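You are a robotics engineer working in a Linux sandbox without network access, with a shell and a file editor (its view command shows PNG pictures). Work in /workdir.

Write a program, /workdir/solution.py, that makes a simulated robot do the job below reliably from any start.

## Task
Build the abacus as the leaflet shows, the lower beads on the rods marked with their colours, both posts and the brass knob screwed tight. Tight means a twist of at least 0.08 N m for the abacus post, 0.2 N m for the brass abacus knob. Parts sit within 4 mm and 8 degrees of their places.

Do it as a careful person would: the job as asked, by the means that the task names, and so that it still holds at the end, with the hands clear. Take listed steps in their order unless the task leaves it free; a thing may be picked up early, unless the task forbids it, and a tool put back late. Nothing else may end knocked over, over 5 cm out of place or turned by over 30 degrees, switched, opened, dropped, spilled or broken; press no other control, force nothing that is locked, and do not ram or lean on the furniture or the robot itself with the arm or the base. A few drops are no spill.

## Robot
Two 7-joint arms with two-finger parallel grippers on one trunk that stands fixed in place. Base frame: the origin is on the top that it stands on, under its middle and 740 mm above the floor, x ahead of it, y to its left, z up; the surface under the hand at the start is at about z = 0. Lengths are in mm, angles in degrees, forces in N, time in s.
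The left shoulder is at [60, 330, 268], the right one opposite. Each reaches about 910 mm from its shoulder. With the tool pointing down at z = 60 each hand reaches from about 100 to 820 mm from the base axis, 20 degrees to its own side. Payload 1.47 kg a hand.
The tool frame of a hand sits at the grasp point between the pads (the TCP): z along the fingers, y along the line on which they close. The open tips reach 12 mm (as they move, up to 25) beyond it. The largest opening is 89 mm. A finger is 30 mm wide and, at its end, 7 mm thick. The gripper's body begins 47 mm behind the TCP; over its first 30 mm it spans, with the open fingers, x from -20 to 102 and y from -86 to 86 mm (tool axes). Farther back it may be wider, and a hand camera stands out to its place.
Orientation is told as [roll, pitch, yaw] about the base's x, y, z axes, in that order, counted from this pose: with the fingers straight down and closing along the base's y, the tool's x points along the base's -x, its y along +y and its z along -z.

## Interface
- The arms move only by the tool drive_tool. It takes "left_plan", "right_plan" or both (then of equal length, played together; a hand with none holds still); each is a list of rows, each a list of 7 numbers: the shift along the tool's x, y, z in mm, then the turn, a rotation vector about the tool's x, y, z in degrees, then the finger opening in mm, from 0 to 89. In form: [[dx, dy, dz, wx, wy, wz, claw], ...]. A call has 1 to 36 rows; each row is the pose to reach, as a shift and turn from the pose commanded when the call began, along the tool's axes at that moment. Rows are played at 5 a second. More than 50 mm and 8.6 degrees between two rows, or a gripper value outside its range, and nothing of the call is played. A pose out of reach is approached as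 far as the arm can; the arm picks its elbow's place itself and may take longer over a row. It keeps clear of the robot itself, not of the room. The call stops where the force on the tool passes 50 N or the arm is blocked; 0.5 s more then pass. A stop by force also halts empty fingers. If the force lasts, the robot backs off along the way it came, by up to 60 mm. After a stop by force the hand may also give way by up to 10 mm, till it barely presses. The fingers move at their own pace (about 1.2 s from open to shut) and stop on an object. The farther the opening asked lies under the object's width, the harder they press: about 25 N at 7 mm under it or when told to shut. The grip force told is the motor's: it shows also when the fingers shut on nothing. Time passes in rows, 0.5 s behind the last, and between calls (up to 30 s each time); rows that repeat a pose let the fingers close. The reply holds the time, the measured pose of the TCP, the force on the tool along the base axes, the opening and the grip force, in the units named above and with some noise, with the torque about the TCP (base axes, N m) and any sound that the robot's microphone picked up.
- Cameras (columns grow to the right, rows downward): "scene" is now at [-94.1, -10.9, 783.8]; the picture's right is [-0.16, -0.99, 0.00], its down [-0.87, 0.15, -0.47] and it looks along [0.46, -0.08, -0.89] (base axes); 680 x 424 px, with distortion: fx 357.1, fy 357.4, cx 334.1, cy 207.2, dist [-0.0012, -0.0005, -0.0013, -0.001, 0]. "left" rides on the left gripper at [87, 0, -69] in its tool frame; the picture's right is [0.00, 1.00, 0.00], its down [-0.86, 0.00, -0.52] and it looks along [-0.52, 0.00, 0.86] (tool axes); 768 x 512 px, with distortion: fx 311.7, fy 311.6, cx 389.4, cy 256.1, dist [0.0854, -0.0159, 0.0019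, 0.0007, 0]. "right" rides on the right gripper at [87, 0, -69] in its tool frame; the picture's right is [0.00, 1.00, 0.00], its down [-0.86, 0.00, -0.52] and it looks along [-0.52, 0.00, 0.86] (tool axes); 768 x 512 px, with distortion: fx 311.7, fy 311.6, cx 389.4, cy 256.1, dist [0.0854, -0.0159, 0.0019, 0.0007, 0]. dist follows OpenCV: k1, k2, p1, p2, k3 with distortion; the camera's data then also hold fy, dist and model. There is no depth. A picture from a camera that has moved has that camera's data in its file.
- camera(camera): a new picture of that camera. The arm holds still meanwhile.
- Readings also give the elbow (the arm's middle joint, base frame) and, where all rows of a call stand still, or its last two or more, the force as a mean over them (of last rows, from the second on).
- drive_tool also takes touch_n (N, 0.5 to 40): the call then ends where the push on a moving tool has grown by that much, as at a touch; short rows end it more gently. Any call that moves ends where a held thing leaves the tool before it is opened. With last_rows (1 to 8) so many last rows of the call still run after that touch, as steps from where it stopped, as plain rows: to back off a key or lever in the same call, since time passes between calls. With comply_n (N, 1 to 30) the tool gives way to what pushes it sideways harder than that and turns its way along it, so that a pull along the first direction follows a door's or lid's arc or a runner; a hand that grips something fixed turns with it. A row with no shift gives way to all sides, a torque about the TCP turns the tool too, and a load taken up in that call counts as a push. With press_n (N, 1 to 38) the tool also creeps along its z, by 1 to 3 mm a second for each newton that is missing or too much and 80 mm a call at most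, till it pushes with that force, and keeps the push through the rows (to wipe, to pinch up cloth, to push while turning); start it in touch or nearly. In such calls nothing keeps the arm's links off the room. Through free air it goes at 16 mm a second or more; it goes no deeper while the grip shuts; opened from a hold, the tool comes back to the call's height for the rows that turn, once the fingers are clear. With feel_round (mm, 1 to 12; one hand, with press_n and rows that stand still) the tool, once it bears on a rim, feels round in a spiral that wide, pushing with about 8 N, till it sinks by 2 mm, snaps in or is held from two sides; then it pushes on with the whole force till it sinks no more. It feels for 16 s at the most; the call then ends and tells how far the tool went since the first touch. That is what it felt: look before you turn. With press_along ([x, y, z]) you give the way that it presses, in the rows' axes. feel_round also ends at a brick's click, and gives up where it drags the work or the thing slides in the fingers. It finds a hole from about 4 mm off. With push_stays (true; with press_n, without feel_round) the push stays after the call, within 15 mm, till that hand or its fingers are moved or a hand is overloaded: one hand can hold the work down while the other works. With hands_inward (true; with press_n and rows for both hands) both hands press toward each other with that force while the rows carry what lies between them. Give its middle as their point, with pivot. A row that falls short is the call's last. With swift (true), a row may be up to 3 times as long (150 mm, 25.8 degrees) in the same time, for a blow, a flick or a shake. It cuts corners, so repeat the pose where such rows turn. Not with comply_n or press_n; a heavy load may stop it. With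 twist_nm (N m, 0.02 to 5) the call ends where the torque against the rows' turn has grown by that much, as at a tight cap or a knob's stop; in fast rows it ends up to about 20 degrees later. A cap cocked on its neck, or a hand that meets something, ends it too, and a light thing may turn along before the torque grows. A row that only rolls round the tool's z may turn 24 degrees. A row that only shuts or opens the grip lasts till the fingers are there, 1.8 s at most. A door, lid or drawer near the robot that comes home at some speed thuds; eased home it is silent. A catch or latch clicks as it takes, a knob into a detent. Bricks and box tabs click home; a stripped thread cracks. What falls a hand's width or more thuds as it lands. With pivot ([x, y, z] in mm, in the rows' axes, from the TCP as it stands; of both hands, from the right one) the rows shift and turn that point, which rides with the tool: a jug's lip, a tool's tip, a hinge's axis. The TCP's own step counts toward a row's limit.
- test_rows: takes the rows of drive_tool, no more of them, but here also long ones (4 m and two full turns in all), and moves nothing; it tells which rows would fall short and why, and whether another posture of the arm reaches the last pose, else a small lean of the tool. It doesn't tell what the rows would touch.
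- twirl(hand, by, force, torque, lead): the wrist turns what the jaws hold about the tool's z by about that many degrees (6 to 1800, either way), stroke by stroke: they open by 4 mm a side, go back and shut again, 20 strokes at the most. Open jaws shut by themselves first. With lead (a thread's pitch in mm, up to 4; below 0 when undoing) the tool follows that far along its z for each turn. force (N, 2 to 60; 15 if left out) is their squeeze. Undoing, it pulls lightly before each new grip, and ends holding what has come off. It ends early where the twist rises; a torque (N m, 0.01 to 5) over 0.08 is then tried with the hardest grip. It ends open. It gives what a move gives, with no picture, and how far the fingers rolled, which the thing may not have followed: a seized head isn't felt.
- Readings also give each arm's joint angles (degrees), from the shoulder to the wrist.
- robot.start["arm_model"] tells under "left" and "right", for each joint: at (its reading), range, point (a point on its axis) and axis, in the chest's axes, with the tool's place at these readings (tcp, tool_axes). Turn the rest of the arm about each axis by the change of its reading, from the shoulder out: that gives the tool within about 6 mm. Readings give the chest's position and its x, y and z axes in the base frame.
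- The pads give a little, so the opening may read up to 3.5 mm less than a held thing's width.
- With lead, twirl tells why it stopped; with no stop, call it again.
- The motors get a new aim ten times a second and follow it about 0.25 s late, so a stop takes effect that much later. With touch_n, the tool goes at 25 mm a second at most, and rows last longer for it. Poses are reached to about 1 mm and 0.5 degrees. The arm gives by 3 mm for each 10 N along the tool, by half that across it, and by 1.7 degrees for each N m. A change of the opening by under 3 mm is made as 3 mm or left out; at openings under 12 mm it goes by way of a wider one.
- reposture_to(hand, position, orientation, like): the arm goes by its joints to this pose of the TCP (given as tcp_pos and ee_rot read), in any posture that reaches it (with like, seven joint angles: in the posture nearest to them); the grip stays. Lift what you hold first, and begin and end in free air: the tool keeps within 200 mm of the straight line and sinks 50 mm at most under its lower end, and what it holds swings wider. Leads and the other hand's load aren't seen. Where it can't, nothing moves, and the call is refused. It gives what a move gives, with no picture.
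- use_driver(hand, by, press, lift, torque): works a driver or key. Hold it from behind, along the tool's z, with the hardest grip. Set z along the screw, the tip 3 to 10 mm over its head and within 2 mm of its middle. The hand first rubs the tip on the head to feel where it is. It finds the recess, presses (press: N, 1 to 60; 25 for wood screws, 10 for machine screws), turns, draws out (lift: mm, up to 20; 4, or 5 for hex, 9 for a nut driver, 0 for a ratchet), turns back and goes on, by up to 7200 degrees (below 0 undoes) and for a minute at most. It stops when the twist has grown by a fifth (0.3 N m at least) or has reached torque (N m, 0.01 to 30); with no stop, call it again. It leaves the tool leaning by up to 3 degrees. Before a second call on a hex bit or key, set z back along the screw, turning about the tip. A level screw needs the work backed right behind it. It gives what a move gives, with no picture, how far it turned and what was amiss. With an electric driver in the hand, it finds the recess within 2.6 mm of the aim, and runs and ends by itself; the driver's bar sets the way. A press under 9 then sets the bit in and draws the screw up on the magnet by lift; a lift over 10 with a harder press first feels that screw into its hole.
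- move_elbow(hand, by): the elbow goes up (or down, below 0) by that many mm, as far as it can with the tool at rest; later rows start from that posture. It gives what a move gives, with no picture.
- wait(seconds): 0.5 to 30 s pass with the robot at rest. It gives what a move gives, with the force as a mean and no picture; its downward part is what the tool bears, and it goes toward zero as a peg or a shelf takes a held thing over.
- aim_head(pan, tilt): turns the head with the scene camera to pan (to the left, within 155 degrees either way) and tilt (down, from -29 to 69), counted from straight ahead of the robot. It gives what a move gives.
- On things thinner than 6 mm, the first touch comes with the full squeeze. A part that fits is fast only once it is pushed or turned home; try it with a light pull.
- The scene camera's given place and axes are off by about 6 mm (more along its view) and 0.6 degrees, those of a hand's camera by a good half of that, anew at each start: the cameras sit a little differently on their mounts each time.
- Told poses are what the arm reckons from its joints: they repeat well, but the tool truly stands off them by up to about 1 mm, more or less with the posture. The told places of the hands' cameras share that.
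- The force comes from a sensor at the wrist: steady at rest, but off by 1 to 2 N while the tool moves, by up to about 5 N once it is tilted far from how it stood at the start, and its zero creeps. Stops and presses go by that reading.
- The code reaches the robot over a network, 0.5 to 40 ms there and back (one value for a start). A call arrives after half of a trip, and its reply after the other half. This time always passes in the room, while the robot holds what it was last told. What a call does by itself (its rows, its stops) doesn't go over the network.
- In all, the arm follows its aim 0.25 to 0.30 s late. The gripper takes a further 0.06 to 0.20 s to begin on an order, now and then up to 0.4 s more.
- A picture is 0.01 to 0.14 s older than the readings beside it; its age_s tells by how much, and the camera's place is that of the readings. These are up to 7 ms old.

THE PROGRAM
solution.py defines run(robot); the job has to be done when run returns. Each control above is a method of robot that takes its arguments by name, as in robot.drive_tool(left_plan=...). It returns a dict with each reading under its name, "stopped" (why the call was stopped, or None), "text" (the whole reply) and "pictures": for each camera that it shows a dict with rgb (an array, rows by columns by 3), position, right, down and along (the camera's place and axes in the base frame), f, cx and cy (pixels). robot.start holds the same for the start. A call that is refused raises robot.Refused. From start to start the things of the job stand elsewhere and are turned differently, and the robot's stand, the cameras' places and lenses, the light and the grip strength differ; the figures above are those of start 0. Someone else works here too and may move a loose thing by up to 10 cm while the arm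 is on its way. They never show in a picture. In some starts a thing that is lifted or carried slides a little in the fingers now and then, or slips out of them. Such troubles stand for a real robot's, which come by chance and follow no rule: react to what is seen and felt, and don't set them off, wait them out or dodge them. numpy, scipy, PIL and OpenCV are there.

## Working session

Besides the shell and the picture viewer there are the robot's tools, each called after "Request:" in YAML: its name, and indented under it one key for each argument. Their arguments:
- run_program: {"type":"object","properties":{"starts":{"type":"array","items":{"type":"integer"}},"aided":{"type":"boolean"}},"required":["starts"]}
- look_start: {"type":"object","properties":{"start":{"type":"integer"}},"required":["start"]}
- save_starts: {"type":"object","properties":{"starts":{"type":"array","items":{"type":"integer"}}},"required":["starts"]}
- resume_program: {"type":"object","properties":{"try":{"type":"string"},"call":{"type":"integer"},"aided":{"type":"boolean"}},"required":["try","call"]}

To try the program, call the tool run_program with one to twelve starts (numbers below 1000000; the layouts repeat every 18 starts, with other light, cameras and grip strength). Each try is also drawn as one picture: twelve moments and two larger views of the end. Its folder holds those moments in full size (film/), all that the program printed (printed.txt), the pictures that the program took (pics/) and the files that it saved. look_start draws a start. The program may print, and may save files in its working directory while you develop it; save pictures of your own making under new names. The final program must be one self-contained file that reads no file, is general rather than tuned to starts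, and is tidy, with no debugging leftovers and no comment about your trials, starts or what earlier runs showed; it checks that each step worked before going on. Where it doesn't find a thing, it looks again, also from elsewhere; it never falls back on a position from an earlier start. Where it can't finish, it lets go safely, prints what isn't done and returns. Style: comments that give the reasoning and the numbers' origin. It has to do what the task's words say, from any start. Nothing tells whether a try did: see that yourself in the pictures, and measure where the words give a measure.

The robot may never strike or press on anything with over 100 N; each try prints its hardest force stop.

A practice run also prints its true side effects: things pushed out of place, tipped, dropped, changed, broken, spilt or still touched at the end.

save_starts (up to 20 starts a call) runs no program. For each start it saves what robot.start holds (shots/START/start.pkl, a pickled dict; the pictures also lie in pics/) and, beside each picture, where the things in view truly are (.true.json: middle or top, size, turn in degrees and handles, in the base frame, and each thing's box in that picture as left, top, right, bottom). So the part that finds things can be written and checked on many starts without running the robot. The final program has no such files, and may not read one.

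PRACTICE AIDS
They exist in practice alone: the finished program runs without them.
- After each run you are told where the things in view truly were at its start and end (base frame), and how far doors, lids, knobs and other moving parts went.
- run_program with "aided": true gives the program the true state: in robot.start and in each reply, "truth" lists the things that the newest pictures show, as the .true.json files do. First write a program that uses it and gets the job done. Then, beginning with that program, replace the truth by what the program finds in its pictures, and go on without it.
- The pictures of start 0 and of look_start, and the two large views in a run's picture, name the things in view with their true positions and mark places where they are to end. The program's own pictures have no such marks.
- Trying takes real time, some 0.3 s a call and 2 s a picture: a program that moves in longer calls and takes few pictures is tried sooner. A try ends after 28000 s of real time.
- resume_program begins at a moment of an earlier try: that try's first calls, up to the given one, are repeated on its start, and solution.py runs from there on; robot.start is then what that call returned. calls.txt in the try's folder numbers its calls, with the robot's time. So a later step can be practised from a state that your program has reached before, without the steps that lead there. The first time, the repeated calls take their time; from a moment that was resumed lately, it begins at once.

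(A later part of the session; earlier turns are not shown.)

```bash
cd /workdir; cat src/a_geom.py src/b_vision.py src/b2_parts.py
```

```text
"""Builds the toy abacus: two posts, twelve lower beads, the beam, three red beads, the rail, the knob.

Every part is found in a survey, measured from close by, gripped, measured again in the fingers
against the base, lowered with a touch guard and looked at once it is in place.  Units: mm, degrees, N.
"""
import contextlib
import copy
import functools
import itertools
from collections import namedtuple

import cv2
import numpy as np
from scipy.spatial.transform import Rotation

# ---------------------------------------------------------------------------------- geometry

DOWN = np.diag([-1., 1., -1.])      # the tool's axes at orientation [0, 0, 0]
UP = np.array([0., 0., 1.])


def rot(x=0., y=0., z=0.):
    return Rotation.from_rotvec([x, y, z], degrees=True).as_matrix()


def orthonormal(m):
    u, _, v = np.linalg.svd(np.array(m, float))
    return u @ v


def norm(v):
    return np.linalg.norm(v, axis=-1)


def ramp(x, lo, hi):
    """0 at lo, 1 at hi, linear between."""
    return np.clip((x - lo) / (hi - lo), 0, 1)


class Pose:
    """A place p and axes R (columns).  pose @ pose composes, pose(points) transforms."""

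    def __init__(self, p=(0, 0, 0), R=np.eye(3)):
        self.p, self.R = np.array(p, float), R

    def __matmul__(self, other):
        return Pose(self(other.p), self.R @ other.R)

    def __call__(self, points):
        return np.asarray(points, float) @ self.R.T + self.p

    def inv(self):
        return Pose(-self.R.T @ self.p, self.R.T)

    def moved(self, shift):
        return Pose(self.p + shift, self.R)

    def nudged(self, step):
        """Shifted and turned by six numbers in its own axes."""
        return self @ Pose(step[:3], rot(*step[3:]))

    def step_to(self, other):
        """The six numbers that nudge this pose into the other."""
        way = self.inv() @ other
        return np.r_[way.p, Rotation.from_matrix(way.R).as_rotvec(degrees=True)]

    def near(self, other, distance, angle):
        step = self.step_to(other)
        return norm(step[:3]) < distance and norm(step[3:]) < angle

    def carry(self, balls):
        """Transforms balls, given as rows of x, y, z and radius."""
        return np.c_[self(balls[:, :3]), balls[:, 3]]

    @property
    def yaw(self):
        return np.degrees(np.arctan2(self.R[1, 0], self.R[0, 0]))


def flat(x, y, yaw=0., z=0.):
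    return Pose([x, y, z], rot(z=yaw))


def block(length, width, z0, z1, x=0., y=0., corner=0.):
    """An upright prism over a rectangle with round corners: pose, half sizes, corner radius."""
    return Pose([x, y, (z0 + z1) / 2]), np.array([length, width, z1 - z0]) / 2, corner


def drum(diameter, z0, z1, x=0., y=0.):
    return block(diameter, diameter, z0, z1, x, y, diameter / 2)


def corners(prism):
    pose, half, r = prism
    a = np.radians(np.arange(7.5, 360, 15))
    way = np.stack([np.cos(a), np.sin(a)], 1)
    xy = np.sign(way) * (half[:2] - r) + r * way
    return pose(np.vstack([np.c_[xy, np.full(len(a), z)] for z in (-half[2], half[2])]))


def balls_round(prisms):
    """A row of balls along each prism's longest side that about encloses it."""
    rows = []
    for pose, half, corner in prisms:
        long = half.argmax()
        radius = half[:2].max() + 1.5 if corner else norm(np.delete(half, long)) + 1
        end = max(half[long] - radius / 2, 0) if half[long] > radius else 0
        centres = np.outer(np.linspace(-end, end, int(2 * end / max(radius, 10)) + 1), np.eye(3)[long])
        rows.append(pose.carry(np.c_[centres, np.full(len(centres), radius)]))
    return np.vstack(rows)


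def rim_distance(xy, half, r):
    """Signed distance to a rectangle with round corners."""
    d = np.abs(xy) - half + np.asarray(r)[..., None]
    return norm(np.maximum(d, 0)) + np.minimum(d.max(-1), 0) - r


class Solids:
    """Prisms to keep clear of, each with the margin that it asks for."""

    def __init__(self, items=()):
        self.items = list(items)

    def add(self, pose, prisms, margin):
        self.items += [(pose @ own, half, r, margin) for own, half, r in prisms]
        return self

    def distance(self, points):
        """Distance of each point to the nearest prism, less its margin."""
        points = np.asarray(points, np.float32)
        best = np.full(points.shape[:-1], 1e3, np.float32)
        for pose, half, r, margin in self.items:
            local = np.abs((points - pose.p.astype(np.float32)) @ pose.R.astype(np.float32))
            near = (local < half + margin + 120).all(-1)     # no ball of the robot is this large
            if near.any():
                local = local[near]
                d = np.stack([rim_distance(local[:, :2], half[:2], r), local[:, 2] - half[2]], -1)
                d = norm(np.maximum(d, 0)) + np.minimum(d.max(-1), 0) - margin
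                best[near] = np.minimum(best[near], d)
        return best

    def hide(self, eye, point):
        """Whether the line of sight from the eye to the point meets a prism."""
        return self.distance(np.linspace(point, eye, int(norm(eye - point) / 4) + 2)).min() < 0

# ------------------------------------------------------------------------------------ vision

# The hand's camera in the tool's axes (columns: the picture's right, down and along).
MOUNT = Pose([87, 0, -69], np.array([[0, -.855, -.5186], [1, 0, 0], [0, -.5186, .855]]))
# Every layout of the stand leaves at least this much of the table before the robot.
NEAR_TABLE = flat(330, 0), np.array([330., 400.])


class View:
    """A picture with its lens and place, and maps of how much each pixel looks like each material."""

    def __init__(self, picture, table, robot, pose=None, error=12.):
        """robot: balls that hide the room.  error: how far the camera may stand off its told place."""
        self.focal = np.array([picture['f'], picture.get('fy', picture['f'])])
        self.middle = np.array([picture['cx'], picture['cy']])
        self.dist = np.array(picture.get('dist', np.zeros(5)), float)
        self.pose = pose or Pose(picture['position'], orthonormal([picture[k] for k in ('right', 'down', 'along')]).T)
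        self.error = error
        self.soft = cv2.GaussianBlur(picture['rgb'].astype(np.float32), (0, 0), .7)
        height, width = self.soft.shape[:2]
        self.grid = np.stack(np.meshgrid(np.arange(1.5, width, 4), np.arange(1.5, height, 4)), -1)
        self.free = self.uncovered(robot)
        self.cover = np.full((height, width), -1e3, np.float32)     # what lies below this height is hidden
        self.tones = self.grade(self.table_colour(*table))

    def uncovered(self, balls):
        """A map that is 0 where one of the balls (x, y, z, radius) is in the way, else 1."""
        centres, radii = (balls[:, :3] - self.pose.p).astype(np.float32), balls[:, 3].astype(np.float32)
        along = self.rays(self.grid).astype(np.float32) @ centres.T
        covered = ((along > 0) & ((centres ** 2).sum(1) - along ** 2 < radii ** 2)).any(-1)
        return cv2.resize(1 - covered.astype(np.float32), self.soft.shape[1::-1])

    def behind(self, parts):
        """The same view, knowing that these parts (kind, pose) hide what lies lower than they do."""
        view = copy.copy(self)
        for kind, pose in parts:
            for points in (pose(corners(prism)) for prism in SHAPES[kind].prisms):
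                hull = cv2.convexHull(self.project(points).astype(np.int32))
                layer = cv2.fillConvexPoly(np.full_like(self.cover, -1e3), hull, points[:, 2].min() + 2)
                view.cover = np.maximum(view.cover, cv2.dilate(layer, np.ones((7, 7), np.uint8)))
        return view

    def table_colour(self, pose, half):
        rays = self.rays(self.grid)
        ground = self.pose.p + rays * (self.pose.p[2] / np.maximum(-rays[..., 2:], 1e-3))
        wood = self.sample(self.soft, self.grid)
        on_table = (np.abs(pose.inv()(ground)[..., :2]) < half).all(-1) & (self.sample(self.free, self.grid) > .9)
        warm = (wood[..., 0] > 1.25 * wood[..., 2]) & (wood.sum(-1) > 120)
        if (on_table & warm).sum() > 200:
            warm &= on_table
        return np.median(wood[warm], 0) if warm.any() else np.float32([160, 130, 85])

    def grade(self, wood):
        """The light's colour and the exposure drop out when a pixel is compared with the table."""
        red, green, blue = cv2.split(np.log((self.soft + 8) / (wood + 8)))
        light = (red + green) / 2
        u = red - green
        v = blue - green - .16 * light      # the table's shadows are yellower by this slope
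        tones = {'red': ramp(u, .35, .7),
                 'green': ramp(u, -.2, -.45) * ramp(v, .45, .25),
                 'blue': ramp(v, .45, .75) * ramp(u, -.15, -.35)}
        plain = 1 - np.maximum(np.maximum(tones['red'], tones['green']), tones['blue'])
        tones['yellow'] = ramp(v, -.1, -.28) * ramp(light, -1.6, -1.1) * plain
        tones['white'] = ramp(v, .08, .2) * ramp(light, -.55, -.25) * plain
        tones['dark'] = ramp(v - light, .8, 1.3) * plain
        tones['bright'] = 1 - tones['dark']
        tones['dim'] = ramp(light, -.3, -1.)
        tones['black'] = np.maximum(tones['dark'], ramp(v, .14, .26) * plain)   # gloss turns it grey
        tones['table'] = np.clip(plain - tones['yellow'] - tones['white'] - tones['dark'], 0, 1)
        tones['top'] = tones['table'] * ramp(light, -.9, -.2)       # the panelling is darker wood
        return tones

    def rays(self, pixels):
        lens = np.array([[self.focal[0], 0, self.middle[0]], [0, self.focal[1], self.middle[1]], [0, 0, 1]])
        xy = cv2.undistortPoints(pixels.reshape(-1, 1, 2), lens, self.dist).reshape(pixels.shape)
        rays = np.concatenate([xy, np.ones_like(xy[..., :1])], -1) @ self.pose.R.T
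        return rays / norm(rays)[..., None]

    def project(self, points, camera=None):
        """Pixels of points; what lies behind or far aside lands outside the picture."""
        q = (camera or self.pose).inv()(points)
        depth = np.maximum(q[..., 2], 1)
        x, y = q[..., 0] / depth, q[..., 1] / depth
        r = np.minimum(x * x + y * y, 3.5)
        k1, k2, p1, p2, k3 = self.dist
        gain = 1 + r * (k1 + r * (k2 + r * k3))
        return np.stack([x * gain + 2 * p1 * x * y + p2 * (r + 2 * x * x),
                         y * gain + 2 * p2 * x * y + p1 * (r + 2 * y * y)], -1).clip(-9, 9) * self.focal + self.middle

    @staticmethod
    def sample(image, pixels):
        return cv2.remap(image, np.atleast_3d(pixels).astype(np.float32), None, cv2.INTER_LINEAR)

    def outline(self, vertices, pose):
        """Points (in the part's axes) round the outline of a convex piece, their pixels and outward normals."""
        q = (self.pose.inv() @ pose)(vertices)
        if q[:, 2].min() < 15:
            return np.zeros((0, 3)), np.zeros((0, 2)), np.zeros((0, 2))
        plane = q[:, :2] / q[:, 2:] * self.focal
        hull = cv2.convexHull(plane.astype(np.float32), returnPoints=False)[:, 0]
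        after = np.roll(hull, -1)
        side = plane[after] - plane[hull]
        ends = np.cumsum(norm(side))
        at = np.arange(1, ends[-1], np.clip(ends[-1] / 40, 1.5, 5))
        k = np.searchsorted(ends, at)
        share = 1 - (ends[k] - at) / norm(side)[k]
        points = vertices[hull[k]] + share[:, None] * (vertices[after[k]] - vertices[hull[k]])
        return points, self.project(pose(points)), side[k][:, ::-1] * [1, -1] / norm(side)[k, None]

    def edges(self, pixels, normals, tone, reach):
        """Where, along each normal, the material ends: offsets in pixels, and their weights."""
        steps = np.arange(-reach - 2, reach + 2.1, .5)
        at = pixels[:, None] + steps[:, None] * normals[:, None]
        # The colour's slope places an edge without bias; the tone, if given, says which edge is meant.
        colour = self.sample(self.soft, at)
        score = norm(colour[:, 5:-3] - colour[:, 3:-5]) * (1 - .4 * (steps[4:-4] / reach) ** 2)
        gate = np.ones_like(score)
        if tone:
            material = self.sample(self.tones[tone], at)
            gate = ramp(material[:, :-8] - material[:, 8:], .1, .55)
        score *= gate
        each, k = np.arange(len(score)), score[:, 1:-1].argmax(1) + 1
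        a, b, c = (score[each, k + j] for j in (-1, 0, 1))
        peak = (b >= a) & (b >= c) & (b > 3)
        offsets = steps[4 + k] + .25 * peak * (c - a) / np.maximum(2 * b - a - c, 1e-6)
        return offsets, peak * gate[each, k] * np.minimum(b / 10, 1)

    def shows(self, pixels, heights):
        return (self.sample(self.free, pixels[None])[0] > .99) & (self.sample(self.cover, pixels[None])[0] < heights)


def fit(pieces, pose, views, free, reach=6, mount=None):
    """Lays a part's outlines on the edges in the views.

    pieces: (vertices, tone) of convex pieces.  free: how far the pose may be off, along and about
    its own axes (0: fixed).  mount: the same for the camera, where that is to be calibrated too.
    Returns the pose, the share of the visible outline that found its edge, and the camera's correction.
    """
    spread = np.r_[free, np.zeros(6) if mount is None else mount]
    active = np.flatnonzero(spread)
    told = [view.pose for view in views]
    x, support = np.zeros(12), 0.
    for radius in (reach, max(reach / 2, 2.5), 2.5, 2):
        marks, visible, total = [], 0, 0
        for view, camera in zip(views, told):
            view.pose = camera.nudged(x[6:])
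            part, found = pose.nudged(x[:6]), []
            for vertices, tone in pieces:
                points, pixels, normals = view.outline(vertices, part)
                total += len(points)
                if len(points):
                    offsets, weights = view.edges(pixels, normals, tone, radius)
                    seen = view.shows(pixels, part(points)[:, 2] + 1)
                    visible += seen.sum()
                    found.append(np.c_[points, normals, (pixels * normals).sum(1) + offsets, weights][seen & (weights > 0)])
            view.pose = camera
            marks.append(np.vstack(found + [np.zeros((0, 7))]))
        weights = np.concatenate([m[:, 6] for m in marks])
        if len(weights) < 8:
            return pose, 0., np.zeros(6)

        def misses(x):
            part = pose.nudged(x[:6])
            return np.concatenate([(view.project(part(m[:, :3]), camera.nudged(x[6:])) * m[:, 3:5]).sum(1) - m[:, 5]
                                   for view, camera, m in zip(views, told, marks)])

        miss = misses(x)
        if len(active):
            J = np.stack([(misses(x + .02 * np.eye(12)[k]) - miss) / .02 for k in active], 1)
            step = np.zeros(len(active))
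            for scale in (radius, radius / 2, radius / 4, radius / 4):      # stray edges fade out step by step
                w = weights / (1 + ((miss + J @ step) / scale) ** 2) ** 2
                step = -np.linalg.solve(J.T * w @ J + np.diag(spread[active] ** -2),
                                        J.T * w @ miss + x[active] / spread[active] ** 2)
            x[active] += step
            miss = miss + J @ step
        support = weights[np.abs(miss) < 1.2].sum() / max(visible, total / 2)
    return pose.nudged(x[:6]), support, x[6:]


def best_fit(pieces, starts, views, free, reach):
    """The pose and support of the best of the fits from several starts."""
    return max((fit(pieces, start, views, free, reach)[:2] for start in starts), key=lambda pair: pair[1])


def scan(view, tone, stencil, centre, span, cell, yaws=(0,), least=.4):
    """Places on the table where a footprint is filled with a tone and its surroundings are not.

    stencil: length, width and corner radius of the footprint, and the heights at which it is looked for.
    Returns (score, pose) pairs, the best first.
    """
    length, width, corner, heights = stencil
    half = np.array([length, width]) / 2
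    pad = int((norm(half - corner) + corner) / cell) + 7
    xs, ys = (c + cell * np.arange(-int(s / cell) - pad, int(s / cell) + pad + 1) for c, s in zip(centre, span))
    ground = np.stack(np.meshgrid(xs, ys, [0.], indexing='ij'), -1)[:, :, 0]
    shown = view.free * view.tones[tone]
    filled = np.mean([view.sample(shown, view.project(ground + z * UP)) for z in heights], 0)
    if filled.max() < least:
        return []
    around = cell * np.stack(np.meshgrid(*[np.arange(-pad, pad + 1)] * 2, indexing='ij'), -1)
    scores = []
    for yaw in yaws:
        d = rim_distance(around @ rot(z=yaw)[:2, :2], half, corner)
        inside, outside = d < -2.5, (d > 2 * cell) & (d < 5 * cell)
        kernel = (inside / inside.sum() - outside / outside.sum()).astype(np.float32)
        scores.append(cv2.filter2D(filled, -1, kernel)[pad:-pad, pad:-pad])
    best, turn = np.max(scores, 0), np.argmax(scores, 0)
    size = 2 * int(max(width, 30) / 2 / cell) + 1
    peaks = np.argwhere((best > least) & (best == cv2.dilate(best, np.ones((size, size), np.uint8))))
    found = [(float(best[i, j]), flat(xs[i + pad], ys[j + pad], yaws[turn[i, j]])) for i, j in peaks]
    return sorted(found, key=lambda pair: -pair[0])


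# ------------------------------------------------------------------------------------- parts
# All sizes were measured in calibrated pictures.  A part's axes sit at the middle of its
# underside, x along its length.

def lathe(*profile, x=0.):
    """Vertices of a turned piece from (diameter, height) pairs."""
    return np.vstack([corners(drum(d, z, z, x))[:24] for d, z in profile])


def rings(*profile, x=0.):
    """Creases and rims as pieces without a tone, from (diameter, height) pairs."""
    return [(lathe(ring, x=x), None) for ring in profile]


class Shape(namedtuple('Shape', 'prisms silhouette lines tone stencil width hold')):
    """prisms: its bulk.  silhouette, lines: the pieces for a first and for a final fit.
    tone, stencil: what scan looks for.  width: what the fingers close on.
    hold: height of the TCP over its underside when it is gripped.
    """

    def fit(self, pose, views, free, reach):
        """The silhouette draws the part in; shadow and gloss blur it, so rims and holes have the last word."""
        caught = fit(self.silhouette, pose, views, free, reach)[0]
        starts = [caught, pose]
        if self.stencil[0] > self.stencil[1] and free[1] > 3:       # a bar's shadow can pass for one of its sides
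            starts += [caught @ flat(0, y) for y in (-3, 3, -6, 6)] + [fit(self.lines, pose, views, free, reach)[0]]
        return best_fit(self.lines, starts, views, free, 3)


RODS, POST_HOLES = (-44, 0, 44), (-81, 81)
ROD_TIPS = (192, 206, 192)
STRIP_TOP, BEAM_SEAT, RAIL_SEAT, KNOB_SEAT = 32, 130, 180, 194
POST_SEAT = 21          # underside of a post's stud when it is screwed home
POST_IN_STAND = 9
BEAD_HEIGHT = 20
LOW_HOLD = 26.5         # the finger tips then clear the table by 2 mm
COLOURS = ('green', 'yellow', 'blue', 'red')
BARS = ('beam', 'rail')


def bar(width, height, tone, holes):
    prism = block(190, width, 0, height)
    lines = [(corners(prism), None)] + [ring for x, d in holes for ring in rings((d, height), x=x)]
    return Shape([prism], [(corners(prism), tone)], lines, tone, (190, width, 0, [height - 4]), width, LOW_HOLD)


def bead(colour):
    silhouette = [(lathe((18, 0), (36, 6), (36, 14), (18, 20)), colour)]
    return Shape([drum(36, 0, 20)], silhouette, silhouette + rings((36, 14), (18, 20), (10.3, 20)),
                 colour, (36, 36, 18, [10]), 36, LOW_HOLD)


KNOB_WALL = [(lathe((27.4, 4), (27.4, 16)), 'yellow')]
POST_SHAFT = [(lathe((16, 11), (16, 109)), 'dim'), (lathe((10, 109), (10, 159)), 'dim')]
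POST_LINES = POST_SHAFT + rings((16, 109)) + [(lathe((5.6, 159), (5.6, 164), (2, 170)), None)]   # seen in the fingers
SHAPES = {colour: bead(colour) for colour in COLOURS}
SHAPES['beam'] = bar(26, 12, 'white', [(x, 7) for x in RODS] + [(x, 11) for x in POST_HOLES])
SHAPES['rail'] = bar(30, 14, 'dark', [(x, 7) for x in RODS + POST_HOLES])
SHAPES['knob'] = Shape([drum(28, 0, 16)], KNOB_WALL, KNOB_WALL + rings((27.4, 16)),
                       'yellow', (27, 27, 13.5, [10]), 27.5, LOW_HOLD)
SHAPES['post'] = Shape([drum(6, 0, 11), drum(16, 11, 109), drum(10, 109, 170)], POST_SHAFT, POST_SHAFT,
                       'dark', (16, 16, 8, range(25, 165, 18)), 10, 159)

LABELS = [block(34.4, 20.4, 16.2, 16.2, x, -29) for x in RODS]
PLATE_PIECES = [(corners(block(219, 89, 0, 14.3, corner=12)), 'black')] + [(corners(x), 'bright') for x in LABELS]
# Rods and holes are faint, so they only refine a fit; the rods reach up close to the camera.
ROD_PIECES = ([(lathe((6.1, STRIP_TOP), (6.1, 185.5), (1.5, 192), x=x), None) for x in RODS[::2]]
              + [(lathe((6, STRIP_TOP), (6, 204), (4, 206)), None)]
              + [(lathe((7.1, STRIP_TOP), x=x), None) for x in POST_HOLES])
BASE_PRISMS = ([block(220, 90, 0, 16, corner=12), block(190, 30, 16, STRIP_TOP)]
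               + [drum(6, STRIP_TOP, tip, x) for x, tip in zip(RODS, ROD_TIPS)])

TABLE_HALF = np.array([440., 650.])
# The leaflet is an A3 sheet that leans back by 30 degrees from its lower edge.
LEAFLET = (Pose([74, 0, 129], rot(y=30)), np.array([.5, 210, 148.5]), 0.)
ON_TABLE = [8, 8, 0, 0, 0, 6]       # a part that lies flat may only shift and turn
```

```bash
cd /workdir; cat src/c_arm.py; cat dev/logwrap.py; cat tmp/t20.py; cat tmp/dv.py; cat tmp/sum.py; cat tmp/ed.py
```

```text
# -------------------------------------------------------------------------------------- arms

# Balls (x ahead, y inward, z up from the shoulder, radius) round the links of the upright arm,
# by the joint that they follow.  The link lengths are those of arm_model, the girths from pictures.
LINK_BALLS = {
    1: [(0, 0, 0, 62), (0, 62, 0, 62), (0, 68, 70, 55), (0, 60, 135, 58), (0, 0, 140, 58), (0, 0, 210, 52)],
    2: [(52, 40, 293, 62), (52, -40, 293, 62)],
    3: [(-25, 0, 380, 58), (-25, 0, 450, 52), (-25, 0, 520, 52), (-25, 0, 580, 52)],
    5: [(-25, 25, 635, 50), (-25, -25, 635, 50), (-101, 0, 625, 48), (-101, 0, 670, 44)],
}
UPPER_ARM = 8           # so many of these balls belong to the upper arm

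# Balls in the tool's axes round the gripper's body, the box on its back, its camera and its flange.
HAND_BALLS = np.array(
    [(x, y, -61, 15) for x in (-13, 13) for y in (-38, -13, 13, 38)]
    + [(0, y, z, r) for y in (-22, 22) for z, r in ((-80, 33), (-108, 36), (-135, 39))]
    + [(-42, y, z, 17) for y in (-8, 8) for z in (-93, -112)]
    + [(92, 0, -68, 21), (92, 0, -92, 22), (60, 0, -115, 18), (0, 0, -175, 52)], float)

# The head's mast: foot, neck, plate, and the pole that leans back from the plate.
MAST = [drum(96, 0, 55), drum(70, 55, 100), block(184, 56, 98, 112, x=-18),
        (Pose([-66, 0, 462], rot(y=-8.1)), np.array([22., 22., 362.]), 0.)]
COLUMN = [drum(128, 0, 16), drum(108, 0, 268), block(50, 50, 10, 70, x=-70)]
TRUNK_MARGIN = 3
SHUNNED = [drum(108, 48, 268)]      # test_rows shows that the robot keeps its hands 28 from this much of a column

PARK = np.array([0., -10, 0, 35, 0, 40, 0])         # upright, out of the other arm's way
LOOKOUT = np.array([0., -25, 0, 85, 0, 120, 0])     # the hand points down from 550 above the table


def tip_reach(gap):
    """How far the finger tips stand beyond the TCP: 25 when nearly shut, 12 when wide open."""
    return 25 - 13 * (max(gap - 20, 0) / 69) ** 2


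def hand_balls(gap):
    """Balls round the hand at this opening: thin tips, pads, the flaring linkage, then the body."""
    tip, y, knuckle = tip_reach(gap), gap / 2, 40 + .37 * gap
    finger = [(x, y + 3.6, tip - z, 3.7) for x in np.linspace(-11.5, 11.5, 5) for z in (3.7, 9)]
    finger += [(x, y + 6.5, tip - z, 7) for x in (-9, 0, 9) for z in (17, 26, 35, 44)]
    finger += [(0, *at, 15) for at in np.linspace((y + 14, tip - 50), (knuckle, -50), 3)]
    return np.vstack([finger, np.array(finger) * [1, -1, 1, 1], HAND_BALLS])


class Chain:
    """The kinematics of one arm, for many postures at once."""

    def __init__(self, model, chest):
        self.limits = np.array(model['range'], float)
        self.points = np.array(model['point']) + chest
        self.axes = np.array(model['axis']) / norm(model['axis'])[:, None]
        self.tool = Pose(np.array(model['tcp']) + chest, orthonormal(model['tool_axes']).T)
        # Restate the model for the posture with all joints at zero.
        Rs, ts = self.links(-np.array(model['at'], float))
        self.points = np.einsum('jab,jb->ja', Rs[0], self.points) + ts[0]
        self.axes = np.einsum('jab,jb->ja', Rs[0], self.axes)
        self.tool = Pose(ts[0, 6], Rs[0, 6]) @ self.tool
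        self.shoulder = self.points[1]
        inward = np.array([1, -np.sign(self.shoulder[1]), 1])
        self.joint_of = np.array([j for j, balls in LINK_BALLS.items() for _ in balls])
        balls = np.vstack(list(LINK_BALLS.values())).astype(float)
        self.centres, self.radii = self.shoulder + balls[:, :3] * inward, balls[:, 3]

    def links(self, q):
        q = np.atleast_2d(q)
        R, t, Rs, ts = np.tile(np.eye(3), (len(q), 1, 1)), np.zeros((len(q), 3)), [], []
        for j in range(7):
            hinge = R @ self.points[j] + t
            R = R @ Rotation.from_rotvec(np.radians(q[:, j, None]) * self.axes[j]).as_matrix()
            t = hinge - R @ self.points[j]
            Rs.append(R)
            ts.append(t)
        return np.stack(Rs, 1), np.stack(ts, 1)

    def tool_at(self, q):
        Rs, ts = self.links(q)
        return Rs[:, 6] @ self.tool.p + ts[:, 6], Rs[:, 6] @ self.tool.R

    def balls(self, q, on_tool):
        """Centres (postures x balls x 3) and radii of the links' balls, then of those on the tool."""
        Rs, ts = self.links(q)
        arm = np.einsum('nkab,kb->nka', Rs[:, self.joint_of], self.centres) + ts[:, self.joint_of]
        hand = np.einsum('nab,kb->nka', Rs[:, 6], self.tool(on_tool[:, :3])) + ts[:, 6, None]
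        return np.hstack([arm, hand]), np.r_[self.radii, on_tool[:, 3]]

    def solve(self, poses, seed=None, swivel=0.):
        """Joint angles for the poses, and which of them are reached within the joints' ranges.

        From a seed all joints move as little as they can, as the robot's own do on a straight line.
        Without one the third is held, so that the elbow stands above the line to the hand or swivelled.
        """
        p, R = np.array([x.p for x in poses]), np.array([x.R for x in poses])
        if seed is None:
            wrist = p - 247 * R[:, :, 2] - self.shoulder
            q = np.tile([0., 10, swivel, 110, 0, 60, 0], (len(p), 1))
            q[:, 0] = np.degrees(np.arctan2(wrist[:, 1], wrist[:, 0])) * self.axes[0, 2] - swivel
            left = self.tool_at(q)[1].transpose(0, 2, 1) @ R
            q[:, 6] = np.degrees(np.arctan2(left[:, 1, 0], left[:, 0, 0])) * self.axes[6, 2]
        else:
            q = np.array(np.broadcast_to(seed, (len(p), 7)))
        for _ in range(25):     # damped least squares; 300 mm weigh as much as a radian
            Rs, ts = self.links(q)
            tcp = Rs[:, 6] @ self.tool.p + ts[:, 6]
            turn = Rotation.from_matrix(R @ (Rs[:, 6] @ self.tool.R).transpose(0, 2, 1)).as_rotvec()
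            error = np.hstack([(p - tcp) / 300, turn])
            if np.abs(error).max() < 1e-4:
                break
            axes = np.einsum('njab,jb->nja', Rs, self.axes)
            levers = tcp[:, None] - np.einsum('njab,jb->nja', Rs, self.points) - ts
            J = np.concatenate([np.cross(axes, levers) / 300, axes], 2)
            J[:, 2] *= seed is not None
            step = (J @ np.linalg.solve(J.transpose(0, 2, 1) @ J + 2e-3 * np.eye(6), error[..., None]))[..., 0]
            q += np.degrees(step / np.maximum(1, np.abs(step).max(1, keepdims=True) / .5))
        if seed is None:
            q[:, ::2] = (q[:, ::2] + 180) % 360 - 180
        # Near the last joint's stops the arm starts to swing its elbow aside, and a nearly
        # straight elbow leaves no room for corrections.
        spare = np.minimum(q - self.limits[:, 0], self.limits[:, 1] - q)
        return q, (np.abs(error).max(1) < 2e-3) & (spare > [5, 5, 5, 3, 5, 5, 18]).all(1) & (q[:, 3] > 30)


# ================= development logging (not part of the final program)
import pickle as _pk, time as _time, traceback as _tb, builtins as _bi, os as _os
np.set_printoptions(suppress=True, precision=1, linewidth=220)
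_F = None; _N = [0, 0]; _T0 = _time.time(); _RIG = []
def L(*a):
    global _F
    if _F is None: _F = open('log.txt', 'w')
    _bi.print(f"{_RIG[0].readings['clock']:7.1f}" if _RIG else '', *a, file=_F, flush=True)
def print(*a):
    L('PRINT', *a); _bi.print(round(_RIG[0].readings['clock']) if _RIG else 0, *[str(x)[:110] for x in a])
def _ps(p): return 'None' if p is None else f"{np.round(p.p,1)}{np.round(Rotation.from_matrix(p.R).as_euler('xyz',degrees=True),1)}"
_call = Rig.call
def _call2(self, control, **kw):
    if not _RIG: _RIG.append(self)
    try: s = _call(self, control, **kw)
    except self.robot.Refused as e:
        L('REFUSED', control, kw.get('hand'), np.round(kw.get('like', [0])), e); raise
    r = self.readings
    if control == 'wait': return s
    h = kw.get('hand') or ('left' if 'left_plan' in kw else 'right')
    L(f"  {control[:6]}{'*' if 'touch_n' in kw else ' '} {h[0]} {r[h+'_tcp_pos']} {r[h+'_ee_rot']} g{r[h+'_finger_gap']} F{r[h+'_force']} q{np.round(r[h+'_joint angles']).astype(int).tolist()}",
      {k: r[k] for k in ('heard', 'fingers rolled', 'strokes') if r.get(k)} or '', ('STOP ' + s[:150]) if s else '', f"twist {kw['twist_nm']}" if 'twist_nm' in kw else '',
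      ('OFFLIKE ' + str(np.round(kw['like']))) if 'like' in kw and np.abs(np.array(kw['like']) - r[h+'_joint angles']).max() > 20 else '')
    return s
Rig.call = _call2
_pic = Rig.picture
def _pic2(self, hand=None):
    got = {}; cam = self.robot.camera
    class Spy:
        def __getattr__(s, n, r=self.robot):
            if n != 'camera': return getattr(r, n)
            def f(**k): got.update(cam(**k)); return got
            return f
    real = self.robot; self.robot = Spy()
    try: v = _pic(self, hand)
    finally: self.robot = real
    _N[0] += 1; name = hand.side if hand else 'scene'; b = self.bench; pp = lambda p: None if p is None else (p.p, p.R)
    pic = dict(got['pictures'][name]); pic['png'] = cv2.imencode('.png', pic.pop('rgb'))[1]
    _pk.dump({'pic': pic, 'cam': name, 'read': {k: x for k, x in self.readings.items() if k not in ('pictures', 'truth')}, 'truth': got.get('truth'),
              'mount': pp(hand.mount) if hand else None, 'error': v.error, 'table': (pp(b.table[0]), b.table[1]), 'base': pp(b.base), 'leaflet': pp(b.leaflet), 'stand': pp(b.stand),
              'built': [(k, pp(p)) for k, p in b.built], 'loose': [(x.kind, pp(x.pose), x.error, x.evidence) for x in b.loose],
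              'held': (hand.held.kind, pp(hand.held.pose)) if hand and hand.held else None, 'by': _tb.extract_stack()[-2].name}, open(f'p{_N[0]:03d}.pkl', 'wb'))
    L(f'  PIC {_N[0]} {name} {_tb.extract_stack()[-2].name}')
    return v
Rig.picture = _pic2
_fit = fit
def fit(pieces, pose, views, free, reach=6, mount=None):
    r = _fit(pieces, pose, views, free, reach, mount); by = _tb.extract_stack(limit=2)[0].name
    if by == 'fit': by = _tb.extract_stack(limit=3)[0].name
    if by == '<genexpr>' and _tb.extract_stack(limit=3)[0].name == 'is_seated': L(f'    seatfit {r[1]:.2f}')
    if by in ('calibrate', 'sight'): L(f'    fit {by} sup {r[1]:.2f} step {pose.step_to(r[0])}', r[2] if mount else '')
    return r
def _trace(cls, name, show):
    f = getattr(cls, name)
    def g(self, *a, **k):
        t = _time.process_time()
        r = f(self, *a, **k); L(f'{name}:', show(self, a, r), f'({_time.process_time()-t:.1f}s)'); return r
    setattr(cls, name, g)
_trace(Bench, 'find_room', lambda s, a, r: f'{r} {_ps(s.table[0])} {_ps(s.leaflet)}')
_trace(Bench, 'find_base', lambda s, a, r: f'{r} {_ps(s.base)}')
_trace(Bench, 'fit_base', lambda s, a, r: f'{r[1]:.2f}')
_trace(Bench, 'observe', lambda s, a, r: f'{len(r)} shown of {len(s.loose)}')
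_trace(Job, 'survey', lambda s, a, r: [(x.kind, *np.round(x.pose.p[:2]).astype(int).tolist(), round(float(x.evidence), 1)) for x in s.bench.loose])
_trace(Job, 'best_grip', lambda s, a, r: r[0] and f'{r[0].kind} {_ps(r[0].pose)} ev {r[0].evidence:.1f} {r[1].hand.side} cost {r[1].cost:.0f} len {r[1].length} {_ps(Pose(r[1].goal.p, r[1].goal.R @ DOWN))}')
_trace(Job, 'measure', lambda s, a, r: f'{r} held {_ps(Pose(a[0].held.pose.p, a[0].held.pose.R @ DOWN))}')
_trace(Job, 'insert', lambda s, a, r: f'{a[1]} at {_ps(s.bench.base.inv() @ a[0].pose @ a[0].held.pose)}')
_trace(Job, 'mount', lambda s, a, r: f'DONE {a[0]} {a[1].p} real {_time.time()-_T0:.0f}')
_trace(Job, 'is_seated', lambda s, a, r: r)
_trace(Job, 'clinch', lambda s, a, r: r)
_run = run
def run(robot):
    tr = robot.test_rows
    class Spy:
        def __getattr__(s, n):
            if n != 'test_rows': return getattr(robot, n)
            def f(**k):
                r = tr(**k); L('  test_rows', r['text'][:300]); return r
            return f
    try: _run(Spy())
    except Exception: L(_tb.format_exc()); _bi.print(_tb.format_exc()[-900:])
exec(open('tmp/dv.py').read())
ims=[]
for a in sys.argv[1:]:
    run,n=a.split(':'); n=int(n); r,k=run.split('/')
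    v=load(f'runs/{r}_start{k}/p{n:03d}.pkl'); d=v.d; im=bgr(v)
    try: nx=pickle.load(open(f'runs/{r}_start{k}/p{n+1:03d}.pkl','rb'))
    except: nx=d
    if d['held']:
        h=nx['held'] or d['held']
        draw(im,v,SHAPES[h[0]].lines,v.tool@Pose(*h[1]),(0,255,0))
    if nx['base']: draw(im,v,PLATE_PIECES+ROD_PIECES,Pose(*nx['base']))
    for k,p,e,ev in nx['loose']: draw(im,v,SHAPES[k].lines,Pose(*p),(255,255,0))
    cv2.putText(im,f"{a} {d['by']}",(5,20),0,.7,(255,255,255),2); ims.append(im)
sheet(ims,'tmp/o.png')
import pickle,sys,glob,os,time
for f in ('a_geom','b_vision','b2_parts','c_arm','c2_bench','d_hand','e_job'):
    if os.path.exists(f'/workdir/src/{f}.py'): exec(compile(open(f'/workdir/src/{f}.py').read(),f'/workdir/src/{f}.py','exec'))
np.set_printoptions(suppress=True,precision=2,linewidth=160)
S0=pickle.load(open('/workdir/shots/0/start.pkl','rb'))
CH={h:Chain(S0['arm_model'][h],np.array(S0['chest position'])) for h in('left','right')}
def toolpose(r,h): return Pose(r[h+'_tcp_pos'],Rotation.from_euler('xyz',r[h+'_ee_rot'],degrees=True).as_matrix()@DOWN)
def load(f,table=NEAR_TABLE,mount=None):
    d=pickle.load(open(f,'rb')); r=d['read']
    if 'png' in d['pic']: d['pic']['rgb']=cv2.imdecode(d['pic']['png'],1)
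    B=[]; pose=None; err=12.; tool=None
    if 'mount' in d and mount is None and d['mount'] is not None: mount=Pose(*d['mount']); 
    if 'table' in d: table=(Pose(*d['table'][0]),d['table'][1])
    for h in CH:
        t=toolpose(r,h); own=np.linalg.norm(np.array(d['pic']['position'])-t.p)<130
        hb=hand_balls(r[h+'_finger_gap'])
        if own: hb=hb[:-len(HAND_BALLS)]; pose=t@(mount or MOUNT); err=.5 if mount else 6.; tool=t
        c,rad=CH[h].balls(r[h+'_joint angles'],np.zeros((0,4))); B+= [np.c_[c[0],rad],t.carry(hb)]
    B=np.vstack(B)+[0,0,0,1.5]
    v=View(d['pic'],table,B,pose,d.get('error',err)); v.rgb=d['pic']['rgb'].astype(np.float32); v.tool=tool; v.d=d
    return v
COL={'red':(0,0,255),'green':(0,200,0),'blue':(255,60,0),'yellow':(0,230,255),'white':(255,255,255),'dark':(0,0,0),'table':(110,130,140)}
def classes(v):
    im=sum(v.tones[k][...,None]*np.array(c) for k,c in COL.items()); im=im*(v.free[...,None])+(1-v.free[...,None])*(im*.5+np.array([100,0,100]))
    return im.clip(0,255).astype(np.uint8)
def bgr(v,g=.7): return (255*(v.rgb[:,:,::-1]/255)**g).astype(np.uint8).copy()
def draw(im,v,pieces,pose,col=(255,0,255),s=1,o=(0,0)):
    for vert,t in pieces:
        _,px,n=v.outline(vert,pose)
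        for p in px: cv2.circle(im,(int(round((p[0]-o[0]+.5)*s-.5)),int(round((p[1]-o[1]+.5)*s-.5))),0 if s<2 else 1,col,-1)
def sheet(ims,out,cols=2,size=(768,512)):
    ims=[cv2.resize(i,size) if i.shape[1::-1]!=size else i for i in ims]
    while len(ims)%cols: ims.append(ims[0]*0)
    cv2.imwrite(out,np.vstack([np.hstack(ims[j:j+cols]) for j in range(0,len(ims),cols)]))
LOG=[]
# condensed summary of dev logs
import sys,re,glob
for run in sorted(glob.glob(f'/workdir/runs/{sys.argv[1]}*'),key=lambda x:int(x.split('start')[1])):
    L=open(run+'/log.txt').read().split('\n'); o=[]; rolled=0; tw=0
    for l in L:
        t=l[:7].strip().split('.')[0]
        if 'twist ' in l and 'drive_' in l: tw=l.split('twist ')[1].strip()
        if 'fingers rolled' in l: rolled+=float(re.search(r"rolled': (-?[\d.]+)",l)[1])
        if 'PRINT' in l: o.append(t+' '+l.split('PRINT')[1].replace('Trying again:','!')[:70])
        elif 'REFUSED' in l: o.append(t+' REF '+l.split(']')[-1][:60])
        elif 'OFFLIKE' in l: o.append(t+' OFFLIKE')
        elif 'test_rows' in l and 'every row' not in l: o.append(t+' '+l[10:110])
        elif 'STOP' in l and 'changed by as much' not in l and 'torque asked' not in l and 'torque grew' not in l: o.append(t+' '+l.split('STOP')[1][:100])
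        elif 'SEAT' in l:
            a=eval(l[l.index('['):]); k=l.split()[2]
            if a[0]<.5 or a[0]<max(a[1:])+.08: o.append(f'{t} seat {k} {a}')
        elif 'measure:' in l:
            m=[float(x) for x in re.findall(r'-?\d+\.\d*',l.split('held')[1])[:6]]
            z=159 if m[2]>100 else 26.5
            if abs(m[0])>1.5 or abs(m[2]-z)>1.5 or abs(m[4])>1.5 or 'False' in l: o.append(f"{t} held {m[0]},{m[2]-z:.1f},{m[4]}"+(' BASE MOVED' if 'False' in l else ''))
        elif 'clinch:' in l: o.append(f"[{'+' if 'True' in l else 'X'}{tw} r{rolled:.0f}]"); rolled=0 if 'True' in l else rolled
        elif 'is_seated: False' in l: o.append(t+' NOTSEATED')
        elif 'Traceback' in l: o.append('CRASH')
    n=sum('DONE' in l for l in L)
    print(run.split('/')[-1],f'done {n} t={t or L[-2][:7]}:','; '.join(o))
def sub(p, pairs):
    s=open(p).read()
    for a,b in pairs:
        assert s.count(a)==1,(p,a,s.count(a))
        s=s.replace(a,b)
    open(p,'w').write(s)
def between(p,a,b,new):
    s=open(p).read(); i=s.index(a); j=s.index(b,i) if b else len(s)
    open(p,'w').write(s[:i]+new+s[j:])
```

```bash
cd /workdir; for k in 0 2 17; do echo == $k; f=runs/019_start$k/log.txt; n=$(grep -n "DONE red" $f | tail -1 | cut -d: -f1); tail -n +$n $f | grep -v "fit_base" | sed -n '14,62p' | cut -c1-170 | sed 's/q\[.*\] //' ; done | head -120
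```

```text
== 0
 1015.9   PIC 101 scene head_views
 1015.9 observe: 0 shown of 1 (0.2s)
 1017.7   aim_he  r [317.8, -330.5, 547.2] [0.1, -0.1, -180.0] g44.9 F[0.5, 0.9, -0.5]    
 1018.7   PIC 102 scene head_views
 1018.7 observe: 2 shown of 2 (0.2s)
 1018.7 best_grip: rail [ 401.7 -315.4    0. ][ 0.   0.  34.8] ev 1.0 right cost 8 len 240.0 [ 401.7 -315.4   26.5][   0.     0.  -145.2] (0.0s)
 1018.7 best_grip: rail [ 401.7 -315.4    0. ][ 0.   0.  34.8] ev 1.0 right cost 8 len 240.0 [ 401.7 -315.4   26.5][   0.     0.  -145.2] (0.0s)
 1021.4   repost  l [328.4, 330.3, 1081.9] [-179.9, 65.1, 0.1] g45.1 F[1.4, -1.1, 0.7]    
 1022.1   drive_  r [317.9, -330.5, 547.2] [0.1, -0.1, -180.0] g44.9 F[0.4, 0.8, -0.3]    
 1024.3   drive_  r [401.9, -314.7, 266.6] [0.0, 0.1, -145.2] g44.9 F[0.4, 0.7, -0.2]    
 1025.3   PIC 103 right pick
 1025.3 observe: 1 shown of 2 (0.2s)
 1025.3 best_grip: rail [ 397.  -313.9    0. ][ 0.   0.  34.3] ev 1.8 right cost 4 len 240.0 [ 397.  -313.9   26.5][   0.     0.  -145.7] (0.0s)
 1026.4   drive_  r [401.7, -314.7, 267.2] [0.1, 0.2, -145.2] g44.9 F[0.4, 0.6, -0.3]    
 1028.0   drive_  r [396.7, -313.8, 86.1] [-0.1, -0.1, -145.6] g44.9 F[0.4, 0.9, -0.2]    
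 1029.1   PIC 104 right pick
 1029.1 observe: 1 shown of 2 (0.2s)
 1029.1 best_grip: rail [ 397.1 -313.9    0. ][ 0.   0.  34.3] ev 2.5 right cost 1 len 240.0 [ 397.1 -313.9   26.5][   0.     0.  -145.7] (0.0s)
 1029.1   test_rows every row is in reach
 1032.4   drive_* r [397.0, -313.4, 26.4] [-0.1, -0.1, -145.7] g44.9 F[0.5, 0.6, -0.1]    
 1033.8   drive_  r [397.1, -313.5, 26.5] [-0.1, -0.1, -145.7] g30.0 F[0.5, 0.8, 0.3]    
 1035.9   drive_  r [397.5, -314.1, 266.4] [-0.1, -0.1, -145.7] g30.0 F[0.3, 0.8, -1.0]    
 1038.2   drive_  r [284.8, -98.4, 269.6] [0.1, -0.2, -89.5] g30.0 F[0.5, 0.6, -1.0]    
 1039.3   PIC 105 right measure
 1039.3 find_base: True [379.8 -98.7   0. ][  0.    0.  -89.4] (0.0s)
 1039.3 measure: True held [-0.1 -0.1 26.3][ 0.   0.1 -0. ] (0.5s)
 1041.1   drive_  r [380.0, -98.2, 258.0] [-0.2, 0.0, -89.4] g30.0 F[0.3, 0.8, -0.9]    
 1041.9   drive_  r [380.2, -98.9, 246.3] [0.3, 0.2, -89.0] g30.0 F[0.6, 1.3, -0.7]    
 1043.0   drive_* r [379.3, -98.5, 241.6] [0.3, 0.2, -88.9] g30.0 F[0.5, 0.9, -0.9]    
 1044.0   drive_* r [379.1, -98.7, 237.4] [0.2, 0.2, -88.9] g30.0 F[0.4, 0.9, -0.7]    
 1044.8   drive_* r [380.4, -99.0, 235.5] [0.3, 0.2, -88.9] g30.0 F[0.5, 0.6, -0.7]    
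 1046.2   drive_* r [380.5, -98.6, 231.9] [0.3, 0.2, -88.9] g30.0 F[0.3, 0.6, -0.8]  STOP stopped in row 4 (right hand): the force on the t
 1047.0   drive_  r [380.3, -98.9, 234.2] [0.3, 0.2, -88.9] g30.0 F[0.5, 0.8, -1.0]    
 1047.8   drive_  r [379.8, -99.0, 247.1] [0.3, 0.2, -88.9] g30.0 F[0.5, 0.6, -1.0]    
 1047.8 PRINT Trying again: the rail part does not go on
 1048.7   drive_  r [380.1, -98.8, 269.1] [0.3, 0.2, -88.9] g30.0 F[0.5, 0.8, -1.1]    
 1050.1   drive_  r [285.1, -98.9, 269.1] [-0.2, -0.2, -89.5] g30.0 F[0.5, 0.6, -0.8]    
 1051.1   PIC 106 right measure
 1051.1 find_base: True [379.8 -98.7   0. ][  0.    0.  -89.4] (0.0s)
 1051.1 measure: True held [-0.1 -0.2 26.5][ 0.  -0.1 -0. ] (0.5s)
 1052.8   drive_  r [380.6, -98.8, 258.5] [0.1, 0.0, -89.5] g30.0 F[0.6, 1.0, -1.1]    
 1053.6   drive_  r [379.3, -98.4, 246.3] [0.1, 0.0, -89.5] g30.0 F[0.4, 0.9, -0.8]    
 1054.6   drive_* r [380.5, -99.0, 241.4] [0.1, 0.0, -89.6] g30.0 F[0.5, 0.7, -0.9]    
 1055.6   drive_* r [379.1, -98.4, 238.9] [0.1, 0.0, -89.5] g30.0 F[0.5, 0.7, -0.8]    
 1056.5   drive_* r [380.2, -98.0, 235.3] [0.1, 0.0, -89.5] g30.0 F[0.5, 0.8, -0.8]    
 1059.9   drive_* r [379.9, -98.7, 206.7] [0.1, 0.0, -89.5] g30.0 F[0.1, 0.5, 0.3]  STOP stopped in row 13 (right hand): the force on the t
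 1059.9 insert: rail at [  0.1  -0.  180.2][ 0.1 -0.1 -0.1] (0.0s)
 1061.1   drive_  r [379.8, -98.7, 206.6] [0.1, 0.0, -89.5] g39.6 F[0.4, 0.7, -0.3]    
 1062.3   drive_  r [379.2, -99.8, 269.1] [0.0, 0.4, -89.6] g39.6 F[0.7, 0.4, -0.1]    
== 2
 1064.3   drive_* r [395.1, -560.6, 26.1] [0.0, 0.1, 163.2] g44.7 F[-0.1, -0.4, 0.6]    
 1065.7   drive_  r [395.0, -560.5, 26.0] [0.0, 0.0, 163.1] g29.9 F[-0.1, -0.4, 0.7]    
 1067.7   drive_  r [394.4, -560.8, 266.4] [-0.1, 0.0, 163.1] g29.9 F[-0.1, -0.4, -0.1]    
 1071.4   drive_  r [508.4, -128.9, 269.3] [0.0, 0.3, -83.2] g29.9 F[-0.2, -0.4, 0.0]    
 1072.4   PIC 116 right measure
 1072.4 find_base: True [ 413.5 -140.4    0. ][ 0.   0.  96.7] (0.0s)
 1072.4 measure: True held [-0.7  0.  26.3][-0.  0. -0.] (0.4s)
 1074.2   drive_  r [413.5, -139.4, 258.5] [0.0, -0.2, -83.2] g29.9 F[0.0, -0.4, -0.4]    
 1075.0   drive_  r [413.8, -139.7, 246.7] [0.0, -0.2, -83.1] g29.9 F[-0.5, -0.2, 0.0]    
 1076.1   drive_* r [413.2, -139.9, 241.0] [0.0, -0.2, -83.2] g29.9 F[-0.3, -0.3, 0.1]    
 1077.1   drive_* r [413.0, -139.7, 238.5] [0.0, -0.2, -83.2] g29.9 F[-0.2, -0.3, 0.0]    
 1078.1   drive_* r [413.2, -139.1, 235.1] [0.0, -0.2, -83.1] g29.9 F[-0.1, -0.2, 0.4]    
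 1080.4   drive_* r [413.6, -139.3, 220.4] [0.0, -0.2, -83.2] g29.9 F[-0.8, -0.4, 1.3]  STOP stopped in row 9 (right hand): the force on th
 1081.1   drive_  r [413.8, -139.9, 222.7] [0.0, -0.2, -83.1] g29.9 F[-1.2, 0.1, -0.1]    
 1081.9   drive_  r [413.8, -140.0, 234.8] [0.0, -0.2, -83.2] g29.9 F[-0.4, -0.4, -0.1]    
 1081.9 PRINT Trying again: the rail part does not go on
 1083.1   drive_  r [413.9, -139.4, 269.5] [0.1, -0.2, -83.2] g29.9 F[-0.2, -0.4, -0.2]    
 1084.4   drive_  r [507.9, -128.4, 267.9] [-0.3, -0.2, -83.2] g29.9 F[-0.5, -0.3, -0.4]    
 1085.4   PIC 117 right measure
 1085.4 find_base: True [ 413.2 -140.4    0. ][ 0.   0.  96.6] (0.1s)
 1085.4 measure: True held [-0.7  0.  26.3][-0.  0. -0.] (0.5s)
 1087.1   drive_  r [413.2, -139.9, 258.6] [0.0, 0.3, -83.2] g29.9 F[-0.2, 0.0, 0.1]    
 1087.9   drive_  r [412.1, -139.5, 245.8] [0.4, 0.0, -83.7] g29.9 F[-0.2, -0.3, 0.0]    
 1088.9   drive_* r [413.5, -139.5, 241.7] [0.3, 0.0, -83.8] g29.9 F[-0.3, -0.3, 0.3]    
 1089.8   drive_* r [413.6, -139.5, 237.7] [0.3, 0.0, -83.8] g29.9 F[-0.4, -0.5, -0.1]    
 1090.6   drive_* r [412.3, -140.1, 236.1] [0.3, 0.0, -83.8] g29.9 F[0.1, -0.6, -0.2]    
 1094.2   drive_* r [412.6, -139.7, 206.5] [0.3, 0.1, -83.7] g29.9 F[-0.6, -0.8, 1.0]  STOP stopped in row 14 (right hand): the force on th
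 1094.2 insert: rail at [  0.1   0.3 180.2][  0.3   0.1 179.7] (0.0s)
 1095.3   drive_  r [412.7, -139.7, 206.4] [0.3, 0.1, -83.7] g39.7 F[-0.1, -0.6, 0.6]    
 1096.5   drive_  r [412.1, -139.3, 268.6] [0.3, 0.0, -83.7] g39.7 F[-0.3, -0.3, 0.6]    
 1097.5   PIC 118 right is_seated
 1097.5 find_base: True [ 413.  -140.4    0. ][ 0.   0.  96.9] (0.0s)
 1097.5     seatfit 0.79
 1097.5     seatfit 0.25
 1097.5     seatfit 0.21
 1097.5 is_seated: True (0.1s)
 1097.5 mount: DONE rail [  0.   0. 180.] real 2050 (0.7s)
 1097.5 best_grip: knob [ 132.1 -159.3    0. ][0. 0. 0.] ev 7.5 left cost 19 len 240.0 [ 132.1 -159.3   26.5][   0.    0. -165.] (0.0s)
 1100.2   repost  r [564.1, -188.7, 700.1] [42.9, 43.2, -112.3] g39.7 F[-0.1, -0.1, 0.4]    
 1102.6   repost  r [328.7, -329.3, 1081.2] [179.6, 64.9, -0.5] g39.7 F[0.0, -0.4, 0.6]    
 1103.9   drive_  l [327.0, 329.6, 1081.9] [179.7, 65.0, -0.3] g41.5 F[-0.4, 0.6, 0.5]    
 1105.6   repost  l [490.2, -45.9, 696.9] [49.6, 34.2, -156.3] g41.5 F[-1.0, 0.2, 0.6]    
 1108.1   repost  l [133.0, -159.4, 266.8] [-0.2, 0.0, -164.9] g41.5 F[-0.6, 0.8, 0.8]    
 1109.2   PIC 119 left pick
 1109.2 observe: 1 shown of 1 (0.0s)
 1109.2 best_grip: knob [ 132.5 -158.2    0. ][0. 0. 0.] ev 7.9 left cost 13 len 240.0 [ 132.5 -158.2   26.5][   0.    0. -165.] (0.0s)
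 1110.8   drive_  l [132.1, -159.3, 266.8] [-0.2, 0.0, -164.9] g41.5 F[-0.6, 0.8, 0.8]    
 1112.4   drive_  l [132.4, -158.9, 85.7] [-0.1, 0.0, -164.9] g41.5 F[-0.6, 1.1, 0.9]    
 1113.4   PIC 120 left pick
== 17
 1027.7   drive_* l [299.6, -305.5, 26.7] [-0.1, 0.2, -141.9] g45.3 F[-1.0, 1.1, -0.2]    
 1029.9   drive_  l [299.2, -305.4, 26.6] [-0.1, 0.2, -141.8] g30.0 F[-0.3, 1.9, 2.3]    
 1032.0   drive_  l [298.6, -305.3, 235.9] [-0.2, 0.2, -141.8] g30.0 F[-0.8, 1.1, -0.7]    
 1034.7   repost  l [326.9, 143.8, 270.0] [0.3, 0.0, -83.7] g30.0 F[-0.8, 1.0, -0.9]    
 1035.7   PIC 106 left measure
 1035.7 find_base: True [422.2 152.6   0. ][  0.    0.  -84.2] (0.0s)
 1035.7 measure: True held [-0.9 -0.  26.7][-0.   0.2  0. ] (0.4s)
 1037.3   drive_  l [422.6, 153.5, 257.5] [-0.4, -0.2, -83.9] g30.0 F[-1.0, 1.0, -1.1]    
 1038.1   drive_  l [421.0, 153.2, 246.3] [0.2, 0.1, -84.4] g30.0 F[-1.0, 0.6, -0.8]    
 1039.1   drive_* l [422.6, 153.3, 241.9] [0.2, 0.1, -84.4] g30.0 F[-0.9, 1.1, -1.1]    
 1040.0   drive_* l [422.0, 153.7, 238.6] [0.2, 0.1, -84.5] g30.0 F[-0.6, 1.0, -1.1]    
 1041.0   drive_* l [421.9, 152.6, 236.3] [0.2, 0.1, -84.5] g30.0 F[-0.5, 1.3, -1.0]    
 1043.4   drive_* l [422.3, 153.1, 220.9] [0.2, 0.1, -84.5] g30.0 F[-0.9, 1.0, 0.3]  STOP stopped in row 9 (left hand): the force on the to
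 1044.2   drive_  l [422.0, 153.4, 223.1] [0.3, 0.1, -84.5] g30.0 F[-0.9, 0.8, -0.7]    
 1044.9   drive_  l [421.2, 153.6, 235.2] [0.2, 0.1, -84.4] g30.0 F[-0.8, 1.1, -1.1]    
 1044.9 PRINT Trying again: the rail part does not go on
 1046.1   drive_  l [421.8, 153.6, 270.2] [0.3, 0.1, -84.4] g30.0 F[-0.5, 1.3, -0.7]    
 1047.5   drive_  l [327.3, 144.4, 270.2] [0.0, -0.4, -84.4] g30.0 F[-0.5, 1.2, -0.9]    
 1048.5   PIC 107 left measure
```

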